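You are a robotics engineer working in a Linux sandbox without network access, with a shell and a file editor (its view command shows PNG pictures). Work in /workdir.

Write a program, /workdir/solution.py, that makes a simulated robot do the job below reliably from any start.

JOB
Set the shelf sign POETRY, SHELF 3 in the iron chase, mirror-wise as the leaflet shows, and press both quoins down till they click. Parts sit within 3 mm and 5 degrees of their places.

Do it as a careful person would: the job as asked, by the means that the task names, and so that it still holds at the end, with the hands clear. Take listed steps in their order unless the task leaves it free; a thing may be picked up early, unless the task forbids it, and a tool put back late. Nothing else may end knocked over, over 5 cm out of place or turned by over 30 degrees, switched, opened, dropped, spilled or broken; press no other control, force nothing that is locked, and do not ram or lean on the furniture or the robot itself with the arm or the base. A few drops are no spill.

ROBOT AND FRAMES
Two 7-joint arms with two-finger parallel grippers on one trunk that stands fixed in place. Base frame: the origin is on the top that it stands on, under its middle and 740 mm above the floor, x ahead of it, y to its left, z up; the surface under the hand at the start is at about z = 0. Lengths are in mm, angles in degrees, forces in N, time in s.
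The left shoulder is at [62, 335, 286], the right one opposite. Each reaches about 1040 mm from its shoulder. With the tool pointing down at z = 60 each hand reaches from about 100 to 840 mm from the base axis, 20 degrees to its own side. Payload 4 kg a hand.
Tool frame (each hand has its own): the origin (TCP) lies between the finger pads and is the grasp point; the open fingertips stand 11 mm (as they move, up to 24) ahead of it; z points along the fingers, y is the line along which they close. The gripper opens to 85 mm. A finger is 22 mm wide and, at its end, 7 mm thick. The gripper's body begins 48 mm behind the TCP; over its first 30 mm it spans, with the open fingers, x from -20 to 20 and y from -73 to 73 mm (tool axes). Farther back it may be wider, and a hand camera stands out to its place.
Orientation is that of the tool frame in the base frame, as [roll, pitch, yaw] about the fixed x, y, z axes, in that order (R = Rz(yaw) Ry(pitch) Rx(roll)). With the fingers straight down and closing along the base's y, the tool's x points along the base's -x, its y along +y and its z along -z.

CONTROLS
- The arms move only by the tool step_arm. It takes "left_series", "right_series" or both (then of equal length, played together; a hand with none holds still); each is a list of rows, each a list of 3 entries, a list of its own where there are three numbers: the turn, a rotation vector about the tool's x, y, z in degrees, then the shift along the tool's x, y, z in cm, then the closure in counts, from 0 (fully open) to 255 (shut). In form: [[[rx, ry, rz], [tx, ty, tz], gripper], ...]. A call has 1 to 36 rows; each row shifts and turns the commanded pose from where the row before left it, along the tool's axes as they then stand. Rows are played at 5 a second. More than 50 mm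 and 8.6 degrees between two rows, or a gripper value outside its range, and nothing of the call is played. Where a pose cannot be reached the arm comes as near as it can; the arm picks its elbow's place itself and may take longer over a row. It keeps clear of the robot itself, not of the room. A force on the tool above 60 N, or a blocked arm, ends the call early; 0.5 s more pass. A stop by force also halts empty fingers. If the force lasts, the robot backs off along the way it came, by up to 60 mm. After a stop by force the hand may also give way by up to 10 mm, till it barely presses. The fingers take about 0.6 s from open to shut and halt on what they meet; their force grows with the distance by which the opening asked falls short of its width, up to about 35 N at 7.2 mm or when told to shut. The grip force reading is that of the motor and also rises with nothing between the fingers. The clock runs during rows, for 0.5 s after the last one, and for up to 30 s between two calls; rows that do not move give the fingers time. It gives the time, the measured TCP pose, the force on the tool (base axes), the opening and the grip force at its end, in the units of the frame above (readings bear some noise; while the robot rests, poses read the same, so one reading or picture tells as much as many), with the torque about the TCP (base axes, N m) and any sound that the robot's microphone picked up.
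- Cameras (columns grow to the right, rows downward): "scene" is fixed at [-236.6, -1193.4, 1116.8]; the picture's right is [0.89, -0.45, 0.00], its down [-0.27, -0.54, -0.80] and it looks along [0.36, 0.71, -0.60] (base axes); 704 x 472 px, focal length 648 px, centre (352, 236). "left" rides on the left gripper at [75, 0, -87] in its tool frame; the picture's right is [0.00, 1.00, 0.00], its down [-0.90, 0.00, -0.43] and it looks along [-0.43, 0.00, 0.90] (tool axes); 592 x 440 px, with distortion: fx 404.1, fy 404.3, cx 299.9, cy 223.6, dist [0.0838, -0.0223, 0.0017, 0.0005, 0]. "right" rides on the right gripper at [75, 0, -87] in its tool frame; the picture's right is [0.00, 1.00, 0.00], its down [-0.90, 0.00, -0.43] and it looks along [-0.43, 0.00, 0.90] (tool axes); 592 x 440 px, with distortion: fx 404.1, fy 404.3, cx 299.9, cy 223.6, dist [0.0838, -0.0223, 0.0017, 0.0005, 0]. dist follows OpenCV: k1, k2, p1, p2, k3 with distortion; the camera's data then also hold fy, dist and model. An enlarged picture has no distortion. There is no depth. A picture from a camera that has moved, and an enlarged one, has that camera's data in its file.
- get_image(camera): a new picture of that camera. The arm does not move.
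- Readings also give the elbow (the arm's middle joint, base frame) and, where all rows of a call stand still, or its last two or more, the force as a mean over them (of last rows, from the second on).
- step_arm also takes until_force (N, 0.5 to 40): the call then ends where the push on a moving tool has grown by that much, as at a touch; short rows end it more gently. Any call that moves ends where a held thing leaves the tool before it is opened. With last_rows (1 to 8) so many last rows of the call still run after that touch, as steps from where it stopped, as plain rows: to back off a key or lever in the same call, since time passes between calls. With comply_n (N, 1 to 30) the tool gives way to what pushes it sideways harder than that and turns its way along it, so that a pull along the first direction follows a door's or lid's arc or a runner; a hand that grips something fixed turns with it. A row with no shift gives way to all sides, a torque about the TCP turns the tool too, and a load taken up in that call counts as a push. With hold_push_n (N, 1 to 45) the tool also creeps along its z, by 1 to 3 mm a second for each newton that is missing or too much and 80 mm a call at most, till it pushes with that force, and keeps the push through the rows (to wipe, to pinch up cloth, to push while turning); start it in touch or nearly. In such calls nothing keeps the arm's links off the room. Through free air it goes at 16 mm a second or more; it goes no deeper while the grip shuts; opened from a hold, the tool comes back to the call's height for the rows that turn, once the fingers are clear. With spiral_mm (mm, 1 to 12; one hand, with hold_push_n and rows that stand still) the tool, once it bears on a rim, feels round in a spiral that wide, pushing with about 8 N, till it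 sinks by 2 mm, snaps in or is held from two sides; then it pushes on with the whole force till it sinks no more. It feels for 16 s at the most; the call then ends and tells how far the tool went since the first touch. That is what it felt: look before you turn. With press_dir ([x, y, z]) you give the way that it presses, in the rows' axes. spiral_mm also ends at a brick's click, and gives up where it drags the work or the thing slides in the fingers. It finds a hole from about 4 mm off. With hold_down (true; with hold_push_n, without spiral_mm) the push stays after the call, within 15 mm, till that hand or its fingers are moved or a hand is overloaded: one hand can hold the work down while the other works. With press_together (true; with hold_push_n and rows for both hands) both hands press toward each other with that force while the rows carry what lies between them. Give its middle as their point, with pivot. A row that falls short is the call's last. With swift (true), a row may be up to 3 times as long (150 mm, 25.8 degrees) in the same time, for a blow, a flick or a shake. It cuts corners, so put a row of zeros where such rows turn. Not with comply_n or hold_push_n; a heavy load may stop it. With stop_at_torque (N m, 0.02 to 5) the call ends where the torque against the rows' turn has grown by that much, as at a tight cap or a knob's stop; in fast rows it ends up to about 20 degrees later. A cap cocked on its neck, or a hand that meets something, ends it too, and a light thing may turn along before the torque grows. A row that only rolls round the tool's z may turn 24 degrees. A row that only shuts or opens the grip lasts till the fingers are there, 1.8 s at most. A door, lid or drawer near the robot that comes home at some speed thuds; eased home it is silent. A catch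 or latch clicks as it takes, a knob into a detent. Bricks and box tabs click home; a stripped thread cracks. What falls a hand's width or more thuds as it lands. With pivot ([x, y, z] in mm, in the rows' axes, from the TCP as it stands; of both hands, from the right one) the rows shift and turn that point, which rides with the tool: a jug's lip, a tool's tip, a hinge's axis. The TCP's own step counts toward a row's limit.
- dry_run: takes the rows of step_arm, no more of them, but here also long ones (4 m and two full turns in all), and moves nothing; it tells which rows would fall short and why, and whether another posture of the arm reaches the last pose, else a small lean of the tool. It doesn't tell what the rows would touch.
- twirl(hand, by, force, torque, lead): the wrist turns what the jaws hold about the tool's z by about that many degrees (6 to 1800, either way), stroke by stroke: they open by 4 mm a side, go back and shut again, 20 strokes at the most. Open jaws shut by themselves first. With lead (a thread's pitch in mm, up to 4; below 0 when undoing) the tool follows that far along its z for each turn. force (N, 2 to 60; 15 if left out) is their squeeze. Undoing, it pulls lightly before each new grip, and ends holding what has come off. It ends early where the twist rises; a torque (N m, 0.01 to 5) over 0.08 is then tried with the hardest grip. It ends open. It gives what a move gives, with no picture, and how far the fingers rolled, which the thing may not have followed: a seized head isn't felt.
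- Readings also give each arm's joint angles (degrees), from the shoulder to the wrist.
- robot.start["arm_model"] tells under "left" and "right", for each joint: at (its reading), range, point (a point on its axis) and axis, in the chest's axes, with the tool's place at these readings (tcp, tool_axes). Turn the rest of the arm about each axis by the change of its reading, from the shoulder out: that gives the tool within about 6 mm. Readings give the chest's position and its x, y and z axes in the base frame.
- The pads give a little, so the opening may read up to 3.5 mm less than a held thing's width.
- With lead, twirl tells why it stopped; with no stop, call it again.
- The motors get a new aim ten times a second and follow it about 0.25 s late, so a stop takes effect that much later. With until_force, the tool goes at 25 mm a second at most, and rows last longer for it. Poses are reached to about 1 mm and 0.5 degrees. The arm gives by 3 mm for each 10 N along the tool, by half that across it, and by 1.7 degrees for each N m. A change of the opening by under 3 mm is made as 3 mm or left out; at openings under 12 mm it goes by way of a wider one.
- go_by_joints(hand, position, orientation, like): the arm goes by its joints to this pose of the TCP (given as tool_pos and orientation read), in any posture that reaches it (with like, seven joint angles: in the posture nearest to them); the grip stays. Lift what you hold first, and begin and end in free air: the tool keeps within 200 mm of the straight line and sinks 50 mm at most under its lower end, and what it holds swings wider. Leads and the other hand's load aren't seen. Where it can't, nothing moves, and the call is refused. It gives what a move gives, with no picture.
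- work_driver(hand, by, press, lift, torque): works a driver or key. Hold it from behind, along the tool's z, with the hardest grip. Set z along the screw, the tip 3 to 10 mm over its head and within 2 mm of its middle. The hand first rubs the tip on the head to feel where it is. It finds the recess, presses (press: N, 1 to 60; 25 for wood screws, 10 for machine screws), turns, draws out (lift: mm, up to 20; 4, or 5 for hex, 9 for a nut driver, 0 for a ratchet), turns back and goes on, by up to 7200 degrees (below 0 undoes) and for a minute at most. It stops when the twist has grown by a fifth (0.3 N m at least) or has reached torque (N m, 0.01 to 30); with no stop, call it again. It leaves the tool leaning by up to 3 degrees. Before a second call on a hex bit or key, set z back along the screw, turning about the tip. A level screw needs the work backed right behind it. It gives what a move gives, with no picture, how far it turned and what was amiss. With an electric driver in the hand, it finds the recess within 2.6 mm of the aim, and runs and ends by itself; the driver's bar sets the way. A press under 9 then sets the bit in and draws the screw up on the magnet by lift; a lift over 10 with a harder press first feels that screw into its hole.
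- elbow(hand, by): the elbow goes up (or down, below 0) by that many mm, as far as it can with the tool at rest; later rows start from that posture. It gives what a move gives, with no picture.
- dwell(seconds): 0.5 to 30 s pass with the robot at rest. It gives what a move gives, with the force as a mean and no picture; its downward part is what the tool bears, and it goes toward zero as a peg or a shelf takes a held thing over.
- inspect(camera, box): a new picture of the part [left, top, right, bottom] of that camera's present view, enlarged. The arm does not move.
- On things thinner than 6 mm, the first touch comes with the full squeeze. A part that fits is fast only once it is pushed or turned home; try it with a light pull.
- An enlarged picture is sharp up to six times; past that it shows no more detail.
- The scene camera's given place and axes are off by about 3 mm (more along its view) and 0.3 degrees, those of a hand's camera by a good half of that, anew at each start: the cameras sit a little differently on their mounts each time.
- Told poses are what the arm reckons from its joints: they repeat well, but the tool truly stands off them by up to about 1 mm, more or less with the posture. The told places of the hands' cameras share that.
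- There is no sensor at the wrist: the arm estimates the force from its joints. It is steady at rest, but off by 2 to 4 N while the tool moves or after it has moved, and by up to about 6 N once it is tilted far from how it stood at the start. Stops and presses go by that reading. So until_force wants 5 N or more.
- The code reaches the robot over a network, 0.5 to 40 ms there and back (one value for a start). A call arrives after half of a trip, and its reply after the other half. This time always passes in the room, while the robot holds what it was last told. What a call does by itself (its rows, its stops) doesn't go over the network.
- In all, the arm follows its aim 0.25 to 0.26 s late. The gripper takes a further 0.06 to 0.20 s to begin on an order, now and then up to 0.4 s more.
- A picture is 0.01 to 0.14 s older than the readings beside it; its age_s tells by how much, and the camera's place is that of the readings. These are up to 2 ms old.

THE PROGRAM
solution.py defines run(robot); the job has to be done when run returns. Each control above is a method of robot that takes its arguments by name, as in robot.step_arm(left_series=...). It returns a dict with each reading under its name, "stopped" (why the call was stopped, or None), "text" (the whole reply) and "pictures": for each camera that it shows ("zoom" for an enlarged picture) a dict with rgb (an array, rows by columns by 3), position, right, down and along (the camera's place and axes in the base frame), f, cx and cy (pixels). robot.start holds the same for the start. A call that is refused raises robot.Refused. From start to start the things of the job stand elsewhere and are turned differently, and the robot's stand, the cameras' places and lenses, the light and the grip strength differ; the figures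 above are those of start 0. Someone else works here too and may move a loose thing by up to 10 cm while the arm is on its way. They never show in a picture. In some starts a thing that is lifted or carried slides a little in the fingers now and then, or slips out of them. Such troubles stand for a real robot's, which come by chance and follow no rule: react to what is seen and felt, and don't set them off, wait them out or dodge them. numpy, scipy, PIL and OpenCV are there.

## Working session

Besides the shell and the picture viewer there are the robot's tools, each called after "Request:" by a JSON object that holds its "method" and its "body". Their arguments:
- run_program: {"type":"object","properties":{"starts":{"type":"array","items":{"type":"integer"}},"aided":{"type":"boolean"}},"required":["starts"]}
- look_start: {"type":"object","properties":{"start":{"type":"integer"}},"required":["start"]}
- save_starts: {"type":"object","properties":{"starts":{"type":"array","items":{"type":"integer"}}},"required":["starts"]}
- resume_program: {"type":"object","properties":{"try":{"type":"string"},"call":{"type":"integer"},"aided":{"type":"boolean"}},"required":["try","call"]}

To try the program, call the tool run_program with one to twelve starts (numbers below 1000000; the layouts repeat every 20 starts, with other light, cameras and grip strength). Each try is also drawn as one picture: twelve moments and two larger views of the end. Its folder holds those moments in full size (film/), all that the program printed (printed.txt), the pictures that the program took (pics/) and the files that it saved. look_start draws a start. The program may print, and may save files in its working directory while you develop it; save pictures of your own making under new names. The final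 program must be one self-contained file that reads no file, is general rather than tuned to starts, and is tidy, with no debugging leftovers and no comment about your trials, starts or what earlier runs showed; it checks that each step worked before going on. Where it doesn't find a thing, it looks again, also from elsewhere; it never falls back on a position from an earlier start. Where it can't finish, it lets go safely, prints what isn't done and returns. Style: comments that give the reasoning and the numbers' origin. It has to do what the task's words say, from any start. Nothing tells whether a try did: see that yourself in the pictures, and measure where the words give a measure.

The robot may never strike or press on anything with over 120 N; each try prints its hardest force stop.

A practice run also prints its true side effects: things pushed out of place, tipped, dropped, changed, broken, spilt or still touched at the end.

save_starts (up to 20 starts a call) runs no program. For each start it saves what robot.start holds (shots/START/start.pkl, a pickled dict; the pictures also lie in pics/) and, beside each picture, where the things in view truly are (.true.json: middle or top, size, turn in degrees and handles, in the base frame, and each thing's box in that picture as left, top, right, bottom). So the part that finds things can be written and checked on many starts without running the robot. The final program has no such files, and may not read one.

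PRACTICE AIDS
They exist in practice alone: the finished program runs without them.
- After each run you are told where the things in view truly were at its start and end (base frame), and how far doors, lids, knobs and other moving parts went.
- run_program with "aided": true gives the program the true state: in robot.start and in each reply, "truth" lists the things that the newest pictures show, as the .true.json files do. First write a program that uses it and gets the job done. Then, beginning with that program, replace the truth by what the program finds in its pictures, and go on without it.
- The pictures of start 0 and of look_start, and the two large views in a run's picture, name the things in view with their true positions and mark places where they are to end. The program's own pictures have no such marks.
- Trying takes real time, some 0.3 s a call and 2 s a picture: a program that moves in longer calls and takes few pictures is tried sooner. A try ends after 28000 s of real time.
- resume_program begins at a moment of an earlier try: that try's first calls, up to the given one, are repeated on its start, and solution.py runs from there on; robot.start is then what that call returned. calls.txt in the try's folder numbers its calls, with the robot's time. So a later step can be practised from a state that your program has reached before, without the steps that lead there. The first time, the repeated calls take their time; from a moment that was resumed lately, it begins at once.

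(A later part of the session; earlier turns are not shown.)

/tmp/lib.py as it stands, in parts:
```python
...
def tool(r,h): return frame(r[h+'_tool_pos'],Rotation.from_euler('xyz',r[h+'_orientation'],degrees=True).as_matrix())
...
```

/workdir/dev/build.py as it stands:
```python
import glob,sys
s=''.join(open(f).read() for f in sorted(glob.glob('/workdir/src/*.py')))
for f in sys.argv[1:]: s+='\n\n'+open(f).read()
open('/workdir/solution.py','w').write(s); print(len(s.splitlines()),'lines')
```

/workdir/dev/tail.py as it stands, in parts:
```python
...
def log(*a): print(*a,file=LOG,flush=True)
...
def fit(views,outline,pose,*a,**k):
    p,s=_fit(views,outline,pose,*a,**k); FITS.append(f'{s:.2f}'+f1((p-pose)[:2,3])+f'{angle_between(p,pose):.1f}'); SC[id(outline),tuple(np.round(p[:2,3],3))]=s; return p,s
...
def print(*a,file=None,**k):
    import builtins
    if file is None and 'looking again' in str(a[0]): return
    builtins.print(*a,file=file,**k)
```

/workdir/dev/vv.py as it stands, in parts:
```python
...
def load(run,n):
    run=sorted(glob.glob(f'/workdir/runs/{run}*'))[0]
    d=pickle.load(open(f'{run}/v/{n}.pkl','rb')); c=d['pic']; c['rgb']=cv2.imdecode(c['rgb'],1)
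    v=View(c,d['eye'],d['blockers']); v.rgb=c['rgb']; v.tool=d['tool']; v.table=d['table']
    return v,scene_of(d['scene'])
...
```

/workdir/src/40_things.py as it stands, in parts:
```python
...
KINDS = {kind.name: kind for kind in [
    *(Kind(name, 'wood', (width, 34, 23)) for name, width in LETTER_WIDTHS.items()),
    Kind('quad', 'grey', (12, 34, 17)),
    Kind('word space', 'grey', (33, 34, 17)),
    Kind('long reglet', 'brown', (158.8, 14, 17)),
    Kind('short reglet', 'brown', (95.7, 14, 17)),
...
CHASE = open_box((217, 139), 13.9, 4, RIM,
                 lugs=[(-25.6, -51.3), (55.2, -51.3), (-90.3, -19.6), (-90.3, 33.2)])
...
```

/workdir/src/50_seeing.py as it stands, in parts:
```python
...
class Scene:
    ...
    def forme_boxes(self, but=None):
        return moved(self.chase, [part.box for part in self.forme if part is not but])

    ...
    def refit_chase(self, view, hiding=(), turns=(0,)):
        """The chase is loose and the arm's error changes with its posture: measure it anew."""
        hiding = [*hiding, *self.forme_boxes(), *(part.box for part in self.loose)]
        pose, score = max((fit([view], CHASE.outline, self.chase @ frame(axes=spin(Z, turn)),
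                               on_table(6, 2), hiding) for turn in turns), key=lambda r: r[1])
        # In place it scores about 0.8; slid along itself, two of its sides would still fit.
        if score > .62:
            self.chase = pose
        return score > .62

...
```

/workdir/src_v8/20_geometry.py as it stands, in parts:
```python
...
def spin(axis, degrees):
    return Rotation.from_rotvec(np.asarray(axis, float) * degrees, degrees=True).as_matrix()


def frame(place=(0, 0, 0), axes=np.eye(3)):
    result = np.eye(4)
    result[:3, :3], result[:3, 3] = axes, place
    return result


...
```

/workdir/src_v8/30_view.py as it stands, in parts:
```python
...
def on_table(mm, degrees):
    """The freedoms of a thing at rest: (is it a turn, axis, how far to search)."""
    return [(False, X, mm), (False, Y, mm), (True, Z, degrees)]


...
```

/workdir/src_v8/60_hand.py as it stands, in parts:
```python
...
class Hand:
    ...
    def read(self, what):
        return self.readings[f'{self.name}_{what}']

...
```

View /workdir/view/a.png

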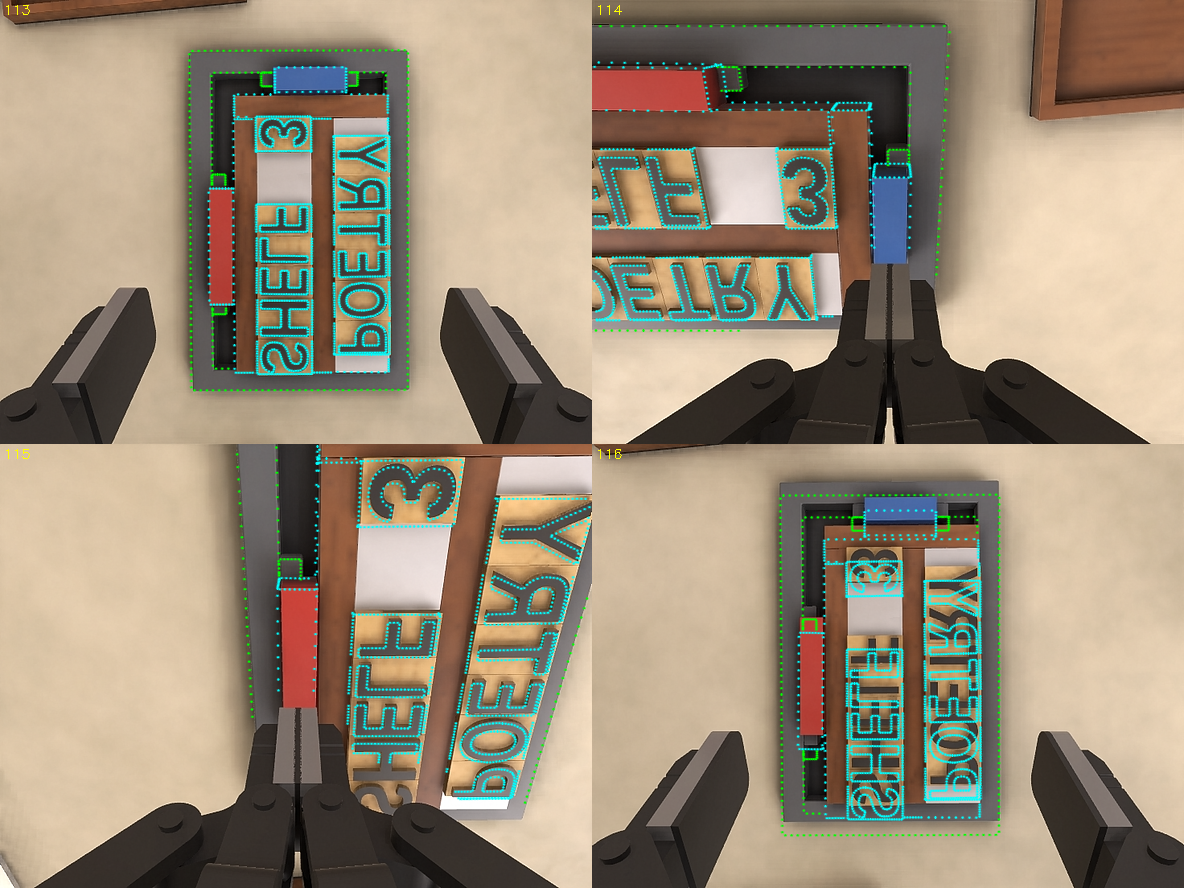

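```bash
cd /workdir && cat > dev/t_refit.py <<'E'
from vv import *
import re
def cands(v,sc,held,reaches):
    hiding=[*sc.forme_boxes(),*(p.box for p in sc.loose)]
    if held: hiding.append((v.tool@held[1],KINDS[held[0]].size))
    return [fit([v],CHASE.outline,sc.chase,on_table(mm,2),hiding) for mm in reaches]
out=[]
for run in sys.argv[1:]:
  for f in sorted(glob.glob(f'/workdir/runs/{run}*/log.txt')):
    name=f.split('/')[3]
    for n in re.findall(r'chase v(\d+) \S+ \S+$',open(f).read(),re.M):
        try: v,sc=load(name,n)
        except Exception as e: continue
        held=pickle.load(open(f'/workdir/runs/{name}/v/{n}.pkl','rb')).get('held')
        r=cands(v,sc,held,(2,3,6,9))
        out.append((name,n,[(s,(np.linalg.inv(sc.chase)@p)[:2,3]) for p,s in r]))
pickle.dump(out,open(f'/tmp/refit_{sys.argv[1]}.pkl','wb'))
E
ls runs/028_start55/v | head -3; cd dev; (python3 t_refit.py 045 & python3 t_refit.py 028 037 & python3 t_refit.py 036 034 & wait); python3 - <<'E'
import pickle,glob,numpy as np
np.set_printoptions(precision=1,suppress=True)
R=sum((pickle.load(open(f,'rb')) for f in glob.glob('/tmp/refit_*.pkl')),[])
print(len(R))
for name,n,r in R:
    if max(np.linalg.norm(a[1]-b[1]) for a in r for b in r)>1: print(name,n,*[f'{s:.3f}{d}' for s,d in r])
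E
```

```text
1.pkl
10.pkl
100.pkl
1190
028_start53 20 0.774[-0.1 -0.3] 0.785[-1.1 -0.3] 0.772[-0.1 -0.3] 0.788[-1.1 -0.2]
028_start55 191 0.758[-0.9 -0.9] 0.760[-0.9 -0.9] 0.755[-0.9 -0.9] 0.715[-8.5 -0.8]
028_start55 195 0.774[-0.1 -0.4] 0.773[-0.1 -0.4] 0.774[ 7.7 -0.4] 0.773[ 7.8 -0.5]
028_start55 196 0.582[-1.3  0.2] 0.592[-2.9  0.2] 0.745[-8.9 -0. ] 0.745[-8.9 -0.1]
037_start65 202 0.847[-1.6 -0.5] 0.846[-1.6 -0.5] 0.846[-1.6 -0.5] 0.849[ 7.3 -0.5]
037_start66 12 0.794[-0.5 -0.2] 0.782[-0.6 -1.2] 0.793[-0.5 -0.3] 0.793[-0.4 -0.2]
037_start66 142 0.793[-1.4  0.8] 0.787[-1.8 -0.2] 0.793[-1.4  0.8] 0.787[-1.8 -0.2]
037_start69 166 0.822[-0.7  0.3] 0.826[-2.4  0.2] 0.826[-2.3  0.3] 0.825[-2.4  0.2]
037_start70 184 0.808[-0. -0.] 0.807[-0.1 -0. ] 0.807[ 0.  -0.1] 0.812[ 7.7 -0.1]
045_start230 115 0.795[-1.8  0.4] 0.796[-1.9  0.4] 0.793[7.4 0.4] 0.790[7.6 0.4]
045_start230 116 0.598[-1.3  0.1] 0.598[-1.3  0.1] 0.638[-4.4  0. ] 0.791[-9.   0.1]
045_start234 112 0.823[-0.3 -1.1] 0.822[-0.3 -1.1] 0.823[-0.3 -1.1] 0.823[ 7.4 -1.1]
045_start237 21 0.778[-0.6 -1. ] 0.796[-0.4  0. ] 0.795[-0.4 -0. ] 0.795[-0.3 -0. ]
045_start237 109 0.816[-0.5 -0.6] 0.816[-0.5 -0.6] 0.816[-0.4 -0.6] 0.823[ 0.8 -0.6]
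045_start238 13 0.793[-0.3 -0. ] 0.804[-0.2  1. ] 0.793[-0.3 -0. ] 0.808[-0.2  1. ]
045_start238 133 0.825[-1.4 -0.9] 0.826[-1.3 -1. ] 0.825[-1.5 -0.9] 0.827[ 7.7 -1. ]
036_start59 188 0.816[ 0.2 -0.2] 0.818[-1.2 -0.2] 0.818[-1.2 -0.2] 0.813[ 8.4 -0.2]
036_start61 91 0.808[-2.1 -0. ] 0.808[-2.1 -0. ] 0.807[-2.1 -0. ] 0.632[ 6.8 -0.2]
```

```bash
cd /workdir && python3 - <<'E'
p='src/50_seeing.py'; s=open(p).read()
old='''        pose, score = max((fit([view], CHASE.outline, self.chase @ frame(axes=spin(Z, turn)),
                               on_table(6, 2), hiding) for turn in turns), key=lambda r: r[1])
'''
new='''        fits = [fit([view], CHASE.outline, self.chase @ frame(axes=spin(Z, turn)),
                    on_table(mm, 2), hiding) for turn in turns for mm in (3, 9)]
        # Where little but its long sides shows, it fits as well a lug's width farther on.
        # So each mm of the way has to be earned by a better score.
        pose, score = max(fits, key=lambda r: r[1] - np.linalg.norm((r[0] - self.chase)[:3, 3]) / 200)
'''
new='''        fits = [fit([view], CHASE.outline, self.chase @ frame(axes=spin(Z, turn)),
                    on_table(mm, 2), hiding) for turn in turns for mm in (3, 9)]
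        # Where little but its long sides shows, it fits as well a lug's width farther on.
        # So each mm of the way has to be earned by a better score.
        pose, score = max(fits, key=lambda r: r[1] - np.linalg.norm((r[0] - self.chase)[:, 3]) / 200)
'''
new=new.replace('''        pose, score = max(fits, key=lambda r: r[1] - np.linalg.norm((r[0] - self.chase)[:, 3]) / 200)
''','''        ways = [np.linalg.norm((pose - self.chase)[:3, 3]) for pose, _ in fits]
        pose, score = fits[np.argmax([score - way / 200 for (_, score), way in zip(fits, ways)])]
''')
assert old in s
open(p,'w').write(s.replace(old,new))
E
cat > dev/t_refit2.py <<'E'
from vv import *
import re
D=[]
for run in sys.argv[1:]:
  for f in sorted(glob.glob(f'/workdir/runs/{run}*/log.txt')):
    name=f.split('/')[3]
    for n in re.findall(r'chase v(\d+) \S+ \S+$',open(f).read(),re.M):
        try: v,sc=load(name,n)
        except Exception as e: continue
        held=pickle.load(open(f'/workdir/runs/{name}/v/{n}.pkl','rb')).get('held')
        old=sc.chase; t=time.time()
        ok=sc.refit_chase(v,[(v.tool@held[1],KINDS[held[0]].size)] if held else [])
        d=(np.linalg.inv(old)@sc.chase)[:2,3]; D.append(time.time()-t)
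        if not ok or np.linalg.norm(d)>3: print(name,n,ok,d)
print(len(D),np.mean(D))
E
cd dev; (python3 t_refit2.py 045 & python3 t_refit2.py 028 037 & python3 t_refit2.py 036 034 & wait); grep -n -B8 -A16 "did not go down" ../runs/045_start237/log.txt
```

```text
034_start57 84 True [3.53 0.4 ]
361 0.05603311662858873
045_start230 116 True [-9.04  0.07]
045_start237 28 True [2.92 1.06]
045_start238 55 True [2.76 1.56]
403 0.05425699236375227
028_start55 196 True [-8.94 -0.05]
037_start68 25 True [-2.71 -1.33]
426 0.05421670221946609
168- exam v89 blue quoin (204.7 101.8 10.4)h-105.1up(-0.0 0.0 -1.0) -> ['blue quoin(203.3 103.4 7.5)h-108.8up(-0.9 0.3 0.0)*'] gone []
169-   dry right hand would fall short: row 24, 25, 26, 27 (row 24: the arm would meet the robot's body; short by 2.0 mm and 17.0 degrees; another posture of the arm reach
170- pick #453 v90 right (190.5 107.0 26.1)(160.7 -30.0) -> (194.9 132.1 23.2)(105.2 60.0) spot op 44.0 w43.7 fit 0.87(-1.8 -0.2)0.5
171- exam v92 blue quoin (190.9 150.3 10.4)h-165.0 -> ['blue quoin(191.2 151.9 10.4)h15.1*'] gone []
172- pick #473 v93 right (192.0 152.2 39.5)(15.1 0.0) -> (322.3 68.4 46.7)(0.1 0.0) slot op 14.1 w15.0 fit 0.82(0.9 0.2)0.0
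173-   hold blue  v94 0.78 sag -1.3
174-   chase v94 0.79(-1.6 -1.1)0.7
175-   #478 t626.4 STOP right stopped in row 7 (right hand): touch  [322.4, 66.4, 54.3] [1.2, -0.3, -3.5] 14.1
176:  !! put_in_chase #478 v94 Mishap the blue quoin did not go down
177- BACK #478
178- REVIEW #486
179-   chase v95 0.80(0.9 -1.7)0.6
180-   forme qu(0.4 -0.2 -0.5).91 P(-0.2 -0.1 -0.1).77 O(0.2 -0.1 -0.4).73 E(0.4 -0.0 1.4).72 T(0.6 -0.1 0.9).73 R(0.7 0.1 0.2).71 Y(1.0 -0.1 0.2).79 qu(1.2 -0.0 0.3).92 lo(0.6 0.1 -0.2).89 S(0.0 -0.0 -0.4).73 H(-0.0 -0.1 -0.3).68 E(-0.2 -0.1 0.1).70 L(-0.1 -0.1 -0.3).77 F(-0.1 -0.0 0.3).76 wo(0.0 -0.1 0.1).90 3(0.1 0.0 0.4).83 lo(-0.9 -1.1 -0.2).87 sh(0.5 -0.3 -0.5).90
181-   dry right hand would fall short: row 6, 7, 8, 9, 10, 11, 12, 13, 14, 15 (row 6: joint 6, 7 at its end (1 is at the shoulder); short by 8.0 mm and 9.0 degrees; anoth
182-   dry right hand would fall short: row 6, 7, 8, 9, 10, 11, 12, 13, 14, 15 (row 6: joint 6, 7 at its end (1 is at the shoulder); short by 8.0 mm and 9.0 degrees; anoth
183- exam v97 blue quoin (192.0 152.3 10.4)h14.9 -> ['blue quoin(190.7 151.5 10.4)h14.9*'] gone []
184-   dry right hand would fall short: row 5, 6, 7, 8, 9, 10, 11, 12, 13, 14 (row 5: joint 7 at its end (1 is at the shoulder); short by 3.0 mm and 14.0 degrees; another 
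185-   dry right hand would fall short: row 5, 6, 7, 8, 9, 10, 11, 12, 13, 14 (row 5: joint 7 at its end (1 is at the shoulder); short by 3.0 mm and 14.0 degrees; another 
186- pick #507 v98 right (185.9 150.2 39.0)(14.8 12.0) -> (316.7 65.6 48.7)(0.1 12.0) slot op 14.1 w15.0 fit 0.82(0.1 -0.1)0.1
187-   hold blue  v99 0.82 sag -0.3
188-   chase v99 0.82(0.8 0.3)0.4
189-   put (-0.3 0.7 5.9) F [-1.2, -2.2, -0.7] op 14.1
190-   chase v100 0.81(-0.4 0.3)0.2
191-   seat bl(-0.3 -0.2 1.3).89 
192-== 19 red quoin call 516 t 657.2 real 590
```

```bash
cd /workdir && python3 dev/build.py && cp solution.py dev/final_c.py && awk 'length>100' solution.py | wc -l; wc -l solution.py; grep -n "pickle\|open(\|log(\|import os\|truth" solution.py; python3 -m pyflakes solution.py 2>&1 | head; python3 -c "import ast;ast.parse(open('solution.py').read())"; cat dev/verify.py; free -m; df -h /workdir | tail -1
```

```text
2175 lines
0
2175 solution.py
134:        red, green, blue = cv2.split(np.log(smooth + 8))
python3.13: No module named pyflakes
import sys; sys.path.insert(0,'/workdir/dev')
from lib import *
import os
ims=[];labels=[]
for r in sorted(d for a in sys.argv[1:] for d in glob.glob(f'/workdir/runs/{a}*')):
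    fs=sorted(glob.glob(r+'/pics/*_zoom.png'),key=lambda f:int(os.path.basename(f).split('_')[0])); f=fs[-1]
    c=json.load(open(f[:-3]+'json')); c['rgb']=cv2.imread(f)[:,:,::-1].copy()
    v=View(c,c['position']); s=int(r.split('start')[-1])
    t=[t for t in truth(s) if t['name']=='iron chase'][0]
    P=frame((*t['centre'][:2],0),spin(Z,t['yaw']))
    hid=lambda P:moved(P,[(sl.home,sl.kind.size) for sl in SLOTS])
    P,sc=fit([v],CHASE.outline,P,on_table(10,3),hid(P))
    for k in range(2):
        P,sc=fit([v],CHASE.outline,P,[(False,X,3),(False,Y,3),(False,Z,6)],hid(P)); P,sc=fit([v],CHASE.outline,P,on_table(2,1),hid(P))
    S=Scene(); S.chase=P; S.forme=[Part(sl.kind,sl.home.copy()) for sl in SLOTS]
    ok=[S.measure(v,p,6) for p in S.forme]
    mm=[np.linalg.norm((p.pose-sl.home)[:2,3]) for p,sl in zip(S.forme,SLOTS)]; dg=[angle_between(p.pose,sl.home) for p,sl in zip(S.forme,SLOTS)]
    pr=open(r+'/printed.txt').read().strip().splitlines()
    print(s,'chase %.2f'%sc,'found',sum(ok),'max mm %.1f'%max(mm),'deg %.1f'%max(dg),'|',[l[:75] for l in pr][:6])
    g=np.dstack(np.meshgrid(np.arange(-115,115,.6),np.arange(75,-75,-.6))+(np.full((250,384),22.),)) if False else None
    x,y=np.meshgrid(np.arange(-115,115,.6),np.arange(75,-75,-.6)); g=carry(P,np.dstack([x,y,np.full_like(x,22)]))
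    ims.append(cv2.remap(np.ascontiguousarray(c['rgb'][:,:,::-1]),v.project(g).astype(np.float32),None,cv2.INTER_CUBIC)); labels.append(str(s))
mont(ims,min(4,len(ims)),'/workdir/view/a.png',labels=labels)
               total        used        free      shared  buff/cache   available
Mem:            3984         397        3070          13         771        3587
Swap:              0           0           0
/dev/vda        252G  8.0G   74G  10% /
```

```bash
cd /workdir && cat src/60_hand.py src/55_hunt.py
```

```text
# ---------------------------------------------------------------------------
# The hands. Their fingers always close along a level line, so a pose is a place,
# a yaw (the way to the camera's side) and a tilt about that line.
# ---------------------------------------------------------------------------

SHOULDER = np.array([62., 335, 286])    # the left one
WRIST = 310.                            # behind the TCP, from the arm model
STRETCH = (255, 715)                    # wrist to shoulder: the elbow's range, less 20
TWIST = 160                             # yaw against the arm's plane: the last joint's range
CAMERA = np.array([75, 0, -87.])
WIDE_OPEN = 85.
PAD_WIDTH, PAD_THICKNESS = 22., 7.5
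# The gripper's scale, as the robot reads it: (opening, counts).
COUNTS = ((0, 255), (8.4, 230), (18, 200), (35, 150), (52.2, 100), (68.4, 50), (85, 0))


class Mishap(Exception):
    """A step went otherwise than meant; looking again may put it right."""


class Stuck(Exception):
    """There is no way on."""


def pointing(place, yaw, tilt=0.):
    return frame(place, spin(Z, yaw) @ np.diag([1, -1, -1]) @ spin(Y, tilt))


def yaw_and_tilt(pose):
    return heading(pose[:3, 1]) + 90, np.degrees(np.arctan2(pose[2, 0], -pose[2, 2]))


def tip_ahead(opening):
    """The fingers swing on 57 mm links: 11 mm ahead of the TCP when open, 24 when shut."""
    return np.sqrt(57.1 ** 2 - (opening / 2 - 6) ** 2) - 32.85


def finger_boxes(opening):
    """In the tool frame: the two pads, then the fingers' backs, knuckles and links."""
    tip, inner = tip_ahead(opening), opening / 2
    links = np.interp(opening, (0, WIDE_OPEN), (50, 33))
    return [box_between((-x, side * inner, tip - start), (x, side * (inner + thick), tip - end))
            for x, thick, start, end in ((PAD_WIDTH / 2, PAD_THICKNESS, 0, 37), (7.5, 13.5, 6, 37),
                                         (14, 32, 36, 55), (20, links, 55, 72))
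            for side in (-1, 1)]


def hand_boxes(opening):
    """The fingers, then the body, palm, wrist, and the camera with its bracket."""
    body = np.interp(opening, (0, WIDE_OPEN), (63, 73))
    return finger_boxes(opening) + [
        box_between((-20, -body, -85), (20, body, tip_ahead(opening) - 72)),
        box_between((-38, -43, -150), (38, 43, -72)),
        box_between((-47, -47, -WRIST), (47, 47, -150)),
        box_between((0, -48, -185), (75, 48, -140)),
        box_between(CAMERA - 20, CAMERA + 20)]


def in_sight(points):
    """Which points of the tool frame the camera shows, past the open fingers.

    It looks 25.5 degrees off the tool's z. The limits leave 16 px at the picture's edges.
    """
    x, y, z = np.moveaxis((points - CAMERA) @ spin(Y, -25.5), -1, 0)
    return ((np.abs(x) < .5 * z) & (np.abs(y) < .69 * z)
            & ~behind(finger_boxes(WIDE_OPEN), CAMERA, points, 3))


def pad_outline():
    """The light strips on the wide open pads. Their short ends count more: they fix x."""
    edges = []
    for side in (-1, 1):
        def edge(y0, z0, y1, z1):
            return [((11, side * y0, z0), (11, side * y1, z1), X, X, False)]
        edges += edge(44.3, -26.3, 44.3, 5.8) + edge(49.6, -26.3, 49.6, 5.8)
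        edges += 3 * edge(44.3, -26.3, 49.6, -26.3) + 2 * edge(44.3, 7.8, 49.6, 7.8)
    return Outline(edges, 1)


class Hand:
    STILL = [[0, 0, 0], [0, 0, 0]]

    def __init__(self, robot, name):
        self.robot, self.name, self.readings = robot, name, robot.start
        self.side = 1 if name == 'left' else -1
        self.shoulder = SHOULDER * (1, self.side, 1)
        self.aim = self.pose        # rows are steps from the commanded pose, so it is tracked
        self.counts = 0
        self.parked = self.heard_click = False
        self.eye = CAMERA           # the camera's place in the tool frame
        self.table = None           # the table's colour as this camera renders it

    def read(self, what):
        return self.readings[f'{self.name}_{what}']

    @property
    def pose(self):
        axes = Rotation.from_euler('xyz', self.read('orientation'), degrees=True).as_matrix()
        return frame(self.read('tool_pos'), axes)

    # -- looking

    def picture(self, box=(0, 0, 592, 440)):
        """Enlarged pictures come without distortion, even those of the whole view."""
        return self.robot.inspect(camera=self.name, box=list(box))['pictures']['zoom']

    def view(self, zoom_on=None):
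        pose = self.pose
        fingers = moved(pose, finger_boxes(self.read('opening')))
        view = View(self.picture(), carry(pose, self.eye), fingers)
        if zoom_on is None:
            return view
        pixels = view.project(corners(zoom_on))
        low, high = pixels.min(0) - 25, pixels.max(0) + 25
        box = np.clip([*low, *high], (0, 0, 60, 60), (532, 380, 592, 440))
        return View(self.picture(box.tolist()), view.eye, fingers)

    def calibrate(self):
        """The camera sits up to 5 mm off its given place; the open pads show by how much."""
        picture = dict(self.picture())
        self.table = table_colour(View(picture, CAMERA))
        for axis in ('right', 'down', 'along'):
            picture[axis] = np.array(picture[axis]) @ self.pose[:3, :3]
        pads, score = max((fit([View(picture, CAMERA)], pad_outline(), frame(z * Z),
                               [(False, axis, 5) for axis in (X, Y, Z)], rounds=5)
                           for z in (-4, 0, 4)), key=lambda result: result[1])
        if score > .6:
            self.eye = CAMERA - pads[:3, 3]

    # -- planning ways. In polar terms round the shoulder a way neither cuts in too near
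    # it nor winds the last joint past its end.

    def polar(self, pose, twist_near=0.):
        out = pose[:3, 3] - self.shoulder
        yaw, tilt = yaw_and_tilt(pose)
        twist = twist_near + wrapped(yaw - heading(out) - twist_near)
        return np.array([np.hypot(*out[:2]), heading(out), pose[2, 3], twist, tilt])

    def from_polar(self, radius, azimuth, z, twist, tilt):
        place = self.shoulder * (X + Y) + spin(Z, azimuth) @ (radius, 0, z)
        return pointing(place, azimuth + twist, tilt)

    @property
    def twist(self):
        """The last joint tells which way round the hand is wound."""
        return self.polar(self.aim, -self.side * self.read('joint angles')[6])[3]

    def strain(self, pose):
        """A rough price for holding this pose; infinite where it is plainly out of reach."""
        wrist = carry(pose, -WRIST * Z) - self.shoulder
        stretch, twist = np.linalg.norm(wrist), abs(self.polar(pose)[3])
        if not STRETCH[0] < stretch < STRETCH[1] or np.hypot(*wrist[:2]) < 200 or twist > TWIST:
            return np.inf
        return max(0, abs(stretch - 480) - 150) / 8 + max(0, twist - 110) / 8

    def route(self, start, goal, obstacles, boxes, twist=0.):
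        """Poses from start to goal that keep the boxes (tool frame) clear, or None."""
        ends = self.polar(start, twist), self.polar(goal)
        # No gap is asked on the way that the two ends don't have themselves.
        most = min(clearance(moved(end, boxes), obstacles) for end in (start, goal)) - 1
        detours = [[]] + [[(min(end[0], radius) if radius < 450 else radius, end[1],
                            max(end[2], height), end[3], 0) for end in ends]
                          for height in (0, 160, 300) for radius in (380, 450, 300)]
        for gap, detour in itertools.product((min(most, 10), min(most, 5)), detours):
            stops, poses = np.array([ends[0], *detour, ends[1]]), []
            for a, b in zip(stops, stops[1:]):
                steps = 1 + int(np.abs((b - a) / (40, 5, 40, 14, 7)).max())
                poses += [self.from_polar(*(a + (b - a) * (k + 1) / steps)) for k in range(steps)]
            stretches = [np.linalg.norm(carry(pose, -WRIST * Z) - self.shoulder) for pose in poses]
            if (STRETCH[0] - 10 < min(stretches) and max(stretches) < STRETCH[1] + 10
                    and all(clearance(moved(pose, boxes), obstacles) >= gap for pose in poses)):
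                return poses[:-1] + [goal]
        return None

    def rows(self, poses, mm=45., degrees=8.):
        """The rows from the present aim through the poses; 50 mm and 8.6 degrees are allowed."""
        rows, here = [], self.aim
        for pose in poses:
            turn = Rotation.from_matrix(here[:3, :3].T @ pose[:3, :3]).as_rotvec(degrees=True)
            shift = pose[:3, 3] - here[:3, 3]
            count = 1 + int(max(np.linalg.norm(shift) / mm, np.linalg.norm(turn) / degrees))
            axes = here[:3, :3]
            for _ in range(count):
                rows.append([(turn / count).tolist(), (shift @ axes / count / 10).tolist(),
                             self.counts])
                axes = axes @ spin(turn / count, 1)
            here = pose
        return rows

    def can_follow(self, *legs):
        """The robot's own word on joint limits and on keeping clear of itself."""
        some = [pose for leg in legs for pose in leg[::-1][::1 + len(leg) // 14][::-1]]
        try:
            reply = self.robot.dry_run(**{f'{self.name}_series': self.rows(some, 1e4, 170)})
        except self.robot.Refused:
            return False
        return 'every row is in reach' in reply['text']

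    # -- moving

    def play(self, rows, **options):
        """Play rows, 36 a call; return why they were stopped, if they were."""
        for first in range(0, len(rows), 36):
            try:
                self.readings = self.robot.step_arm(
                    **{f'{self.name}_series': rows[first:first + 36]}, **options)
            except self.robot.Refused as refusal:
                self.aim = self.pose
                return str(refusal)
            self.heard_click |= any(sound in str(self.readings.get('heard'))
                                    for sound in ('snap', 'click'))
            if self.readings['stopped']:
                self.aim = self.pose
                return self.readings['stopped']
        return None

    def move(self, poses, mm=45., **options):
        """Go through the poses; return what kept the hand from the last one, if anything."""
        self.parked = False
        stopped = self.play(self.rows(poses, mm), **options)
        if stopped:
            return stopped
        self.aim, pose = poses[-1], self.pose
        # Under the forces used here the arm gives by 4 mm and 2 degrees at most.
        if np.linalg.norm((pose - self.aim)[:3, 3]) > 8 or angle_between(pose, self.aim) > 4:
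            self.aim = pose
            return 'it fell short'
        return None

    def go(self, poses, mm=45., **options):
        """Move through free air."""
        stopped = self.move(poses, mm, **options)
        if stopped:
            raise Mishap(f'the {self.name} hand stopped: {stopped}')
        # Friction leaves the arm up to 1 mm off its aim at random, while a stop leaves
        # the tracked aim off for good. Taking a part of each miss sorts out the two.
        turn = Rotation.from_matrix(self.pose[:3, :3] @ self.aim[:3, :3].T).as_rotvec(degrees=True)
        self.aim = frame(.7 * self.aim[:3, 3] + .3 * self.pose[:3, 3],
                         spin(turn, .3) @ self.aim[:3, :3])

    def lift_off(self):
        """Rise from a held push, which leaves the commanded pose up to 25 mm too low."""
        self.play(self.rows([shifted(self.aim, 55 * Z)]))
        self.aim = self.pose

    @property
    def is_contorted(self):
        """Rows let the elbow drift, at worst till the upper arm leans back over the shoulder."""
        joints = self.read('joint angles')
        return joints[1] < 0 or abs(joints[2]) > 90

    def swing_to(self, pose):
        """Go by joints, high in the air, into the plain posture with the elbow up."""
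        _, azimuth, _, twist, _ = self.polar(pose)
        try:
            self.readings = self.robot.go_by_joints(
                hand=self.name, position=pose[:3, 3].tolist(),
                orientation=Rotation.from_matrix(pose[:3, :3]).as_euler('xyz', True).tolist(),
                like=[-self.side * azimuth, 25, 0, 90, 0, 80, -self.side * twist])
        except self.robot.Refused as refusal:
            raise Mishap(f'the {self.name} hand could not swing over: {refusal}') from None
        self.aim, self.parked = self.pose, False

    def grips(self, width):
        """The pads give, so the opening may read up to 3.5 mm less than the width."""
        return -3.5 < self.read('opening') - width < 2.5

    def set_opening(self, opening, now=True):
        """Without now, the fingers go there during the next move."""
        self.counts = int(round(np.interp(opening, *zip(*COUNTS))))
        if now:
            self.play([[*self.STILL, self.counts]])


# ---------------------------------------------------------------------------
# Finding a part that has fallen. It may lie on any face, aslant, or on top of other
# things, so its whole pose is searched for, in views from several sides.
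# ---------------------------------------------------------------------------

def box_faces(size, count=4):
    """Points spread over a box's faces, and their normals, as long as their share of area."""
    steps = (np.arange(count) + .5) / count - .5
    points, normals = [], []
    for axis, side, a, b in itertools.product(range(3), (-1, 1), steps, steps):
        points.append(np.roll((side / 2, a, b), axis) * size)
        normals.append(np.eye(3)[axis] * side * size.prod() / size[axis] / count ** 2)
    return np.array(points), np.array(normals)


class Hunt:
    DIRECTIONS = 8      # edges are sorted by direction, so that clutter across them doesn't count

    def __init__(self, scene, kind, views, middle):
        """The views are (view, the table's colour in it)."""
        # Most parts bounce less than 110 mm; one that goes farther is left to a survey.
        self.kind, reach = kind, 110 + kind.size.max() / 2
        self.charts = [Chart(view, table, middle, reach, 1.) for view, table in views]
        self.grid = self.charts[0].points
        self.heights = np.zeros(self.grid.shape[:2], np.float32)
        for box in sorted(scene.obstacles(), key=lambda box: corners(box)[:, 2].max()):
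            hull = cv2.convexHull(np.int32(np.rint((corners(box) - self.grid[0, 0])[:, :2])))
            cv2.fillConvexPoly(self.heights, hull, corners(box)[:, 2].max())
        # The known things' places are unsure by a mm; that mustn't lift a part onto them.
        self.ground = cv2.erode(self.heights, np.ones((4, 4)))
        self.evidence = [self.weigh(scene, chart) for chart in self.charts]
        self.fronts = [self.front_in(chart.view) for chart in self.charts]
        self.edges = [self.edges_in(chart.view) for chart in self.charts]
        self.outline = Outline(solid_edges(corners((frame(), kind.size))), 12, least=4)

    def cells(self, points, eye=None):
        """The grid's cells under the points, or in line with them and the eye."""
        if eye is not None:
            points = eye + (points - eye) * (eye[2] - Chart.HEIGHT) / (eye[2] - points[..., 2:])
        index = np.int32(np.clip(points - self.grid[0, 0] + .5, 0, len(self.grid) - 1))
        return index[..., 1], index[..., 0]

    def weigh(self, scene, chart):
        """1 where only the lost part explains the colour, -1 where it speaks against it."""
        material, masks = self.kind.material, chart.masks
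        in_chase = CHASE.covers(scene.chase, chart.points, 4)
        dark = (masks['grey'] | masks['table']) & (chart.light < np.where(in_chase, -.25, -.7))
        weights = np.where(masks[material] & ~dark, 1., -1.)
        if material in ('wood', 'grey'):
            weights[dark] = -.2     # iron and shadow, but just as well ink or a shaded side
        alike = [part.box for part in scene.loose if part.kind.material == material]
        alike += moved(scene.chase, [part.box for part in scene.forme
                                     if part.kind.material == material])
        alike += scene.tall_boxes()
        if material == 'brown':
            alike += [box for tray in scene.trays for box in moved(tray, TRAY.boxes)]
        known = np.zeros_like(chart.valid)
        known[chart.valid] = chart.covered(alike, chart.valid, 2.5)
        weights[known & (weights > -1)] = 0
        # On set letters, it shows by hiding their ink.
        for part in scene.forme if material == 'wood' else ():
            for line in part.kind.glyph[:1] if part.kind.is_letter else ():
                ink = np.zeros(weights.shape, np.uint8)
                cv2.fillPoly(ink, [np.stack(self.cells(carry(
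                    scene.chase @ part.pose, np.insert(line, 2, part.kind.size[2] / 2, 1)),
                    chart.view.eye)[::-1], 1) for line in part.kind.glyph], 1)
                ink = cv2.erode(ink, np.ones((3, 3))) > 0
                weights[ink] = np.where(dark[ink], -2, 2)
        return cv2.GaussianBlur(weights * chart.valid, (0, 0), 1.5)

    def front_in(self, view):
        """For each cell, the height at which its line of sight meets a known thing."""
        front = np.zeros_like(self.heights)
        for z in range(3, 31, 3):
            ray = (self.grid - view.eye) * (view.eye[2] - z) / (view.eye[2] - Chart.HEIGHT)
            front[self.heights[self.cells(view.eye + ray)] >= z] = z
        return front

    def edges_in(self, view):
        """The edge strength across each direction, widened to 1.5 mm either way."""
        width = 2 * int(1.5 * view.focal / view.eye[2]) + 1
        steps = [np.linalg.norm(view.slopes[0] * np.cos(a) + view.slopes[1] * np.sin(a), axis=2)
                 for a in np.arange(self.DIRECTIONS) * np.pi / self.DIRECTIONS]
        across = [np.maximum(step - np.roll(steps, self.DIRECTIONS // 2, 0)[k], 0)
                  for k, step in enumerate(steps)]
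        return np.array([cv2.blur(cv2.dilate(step / (step + EDGE_STEP), np.ones((width, width))),
                                  (width, width)) for step in across])

    def sighting(self, near):
        """The middle of the most telling patch in the first view, or else this point."""
        chart, size = self.charts[0], np.sort(self.kind.size)
        patches = chart.blobs(chart.tidied(self.evidence[0] > .3, 5, 6), 60, 5 * size[1] * size[2],
                              whole=False)
        if not patches:
            return near
        return chart.points[max(patches, key=lambda patch: patch.sum() / (
            50 + np.linalg.norm((chart.points[patch].mean(0) - near)[:2])))].mean(0)

    def settle(self, axes, places):
        """The middles of parts that are turned so and lowered at these (x, y)."""
        points = np.vstack([self.outline.points, corners((frame(), self.kind.size))])
        places = np.insert(places, 2, 0, axis=1)
        points = points @ axes.transpose(0, 2, 1) + places[:, None]
        places[:, 2] = (self.ground[self.cells(points)] - points[..., 2]).max(1)
        return places

    def likeness(self, axes, places):
        """How well each pose agrees with the colours and the edges of all views."""
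        def placed(points):
            return points @ axes.transpose(0, 2, 1) + places[:, None]

        spots, areas = box_faces(self.kind.size)
        spots, points = placed(spots), placed(self.outline.points)
        ahead = placed(self.outline.points + self.outline.along)
        total = 0
        for chart, evidence, front, edges in zip(self.charts, self.evidence, self.fronts,
                                                 self.edges):
            view = chart.view
            sight = ((view.eye - places)[:, None] @ axes)[:, 0]
            sight /= np.linalg.norm(sight, axis=1, keepdims=True)
            cells = self.cells(spots, view.eye)
            shown = np.maximum(sight @ areas.T, 0) * (spots[..., 2] > front[cells] - 1)
            total += (evidence[cells] * shown).sum(1) / np.abs(areas).sum() * 4
            cells, pixels = self.cells(points, view.eye), view.project(points)
            shown = ((self.outline.faces @ sight.T).max(1).T > 0) & chart.valid[cells]
            shown &= points[..., 2] > front[cells] - 1
            along = view.project(ahead) - pixels
            direction = np.arctan2(-along[..., 0], along[..., 1]) / np.pi * self.DIRECTIONS
            column, row = np.clip(np.int32(pixels + .5), 0, np.array(edges.shape[:0:-1]) - 1).T
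            strength = edges[np.int32(np.rint(direction)) % self.DIRECTIONS, row.T, column.T]
            total += 2 * ((strength - .3) * shown).mean(1)
        return total / len(self.charts)

    def search(self, near, reach):
        """The likeliest pose of the part's box, from each face that it may lie on."""
        def poses(x, y, *angles, rest):
            axes = Rotation.from_euler('xyz', np.column_stack(angles), True).as_matrix() @ rest
            return axes, self.settle(axes, np.column_stack([x, y]))

        def misfit(values, rest):
            axes, places = poses(*values, rest=rest)
            # Of two poses that look alike, the lower one is the likelier to rest.
            return places[:, 2] / 300 - self.likeness(axes, places)

        results = []
        # Nothing that it may lean on is over 30 mm high.
        lean = np.degrees(np.arctan(30 / self.kind.size.max()))
        for rest in self.kind.rests[:3]:
            result = differential_evolution(
                misfit, [(near[0] - reach, near[0] + reach), (near[1] - reach, near[1] + reach),
                         (-45, 45), (-lean, lean), (-10, 190)], args=(rest,), popsize=40,
                maxiter=70, tol=0, vectorized=True, updating='deferred', polish=False, seed=0)
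            axes, places = poses(*result.x[:, None], rest=rest)
            results.append((-result.fun, frame(places[0], axes[0])))
        gc.collect()    # the solver refers to itself, and would keep a hunt's 150 MB alive
        return results

    def printed_side(self, pose):
        """The letter's two poses whose face is on the side of this box that shows ink."""
        spots, areas = box_faces(self.kind.size, 8)
        points = carry(pose, spots * np.where(areas, 1, .85))
        inked, seen = np.zeros((2, len(points)))
        for chart, front in zip(self.charts, self.fronts):
            cells, sight = self.cells(points, chart.view.eye), chart.view.eye - pose[:3, 3]
            facing = np.sign(areas) @ (sight @ pose[:3, :3]) / np.linalg.norm(sight)
            shown = np.maximum(facing - .1, 0) * chart.valid[cells] * (points[:, 2] > front[cells])
            seen += shown
            inked += shown * ~(chart.masks['wood'] | chart.masks['brown'])[cells]
        # Ink covers a quarter of a face or more. A side that is out of sight counts as
        # half of that, so it wins where all the others are bare.
        sides = [(inked[side].sum() + .25) / (seen[side].sum() + 2) for side in
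                 (areas @ spin(Y, turn)[:, 2] > 1e-6 for turn in range(0, 360, 90))]
        axes = spin(Y, 90 * np.argmax(sides))
        return [pose @ frame(axes=axes @ spin(Z, turn)) for turn in (0, 180)]

    def refined(self, pose, blockers):
        views = [chart.view for chart in self.charts]
        lean = min(6, 300 / self.kind.size.max())
        for freedoms in 2 * (on_table(2.5, 4), [(False, Z, 2.5), (True, X, lean), (True, Y, lean)]):
            pose, score = fit(views, self.kind.outline, pose, freedoms, blockers, rounds=3)
        return score, pose

    def find(self, scene, near):
        """The part, if it is near this point."""
        results = self.search(near, 20 + self.kind.size.max() / 3)
        best, pose = max(results, key=lambda result: result[0])
        # Bare table scores about 0, a reglet in a tray of its own colour 0.6, others over 1.
        if best < .3:
            return None
        poses = (self.printed_side(pose) if self.kind.is_letter
                 else [pose for score, pose in results if score > best - .15])
        blockers = [(middle, size - 3) for middle, size in scene.obstacles()]
        score, pose = max((self.refined(pose, blockers) for pose in poses), key=lambda r: r[0])
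        # The edges of a true find score 0.65 and more.
        if score < .55:
            return None
        flat = laid_flat(self.kind, pose, scene.floor_under(pose[:3, 3]))
        if np.abs(carry(flat, self.kind.vertices) - carry(pose, self.kind.vertices)).max() < 2.5:
            pose = flat
        part = Part(self.kind, pose)
        part.has_fallen = part.examined = True
        return part
```

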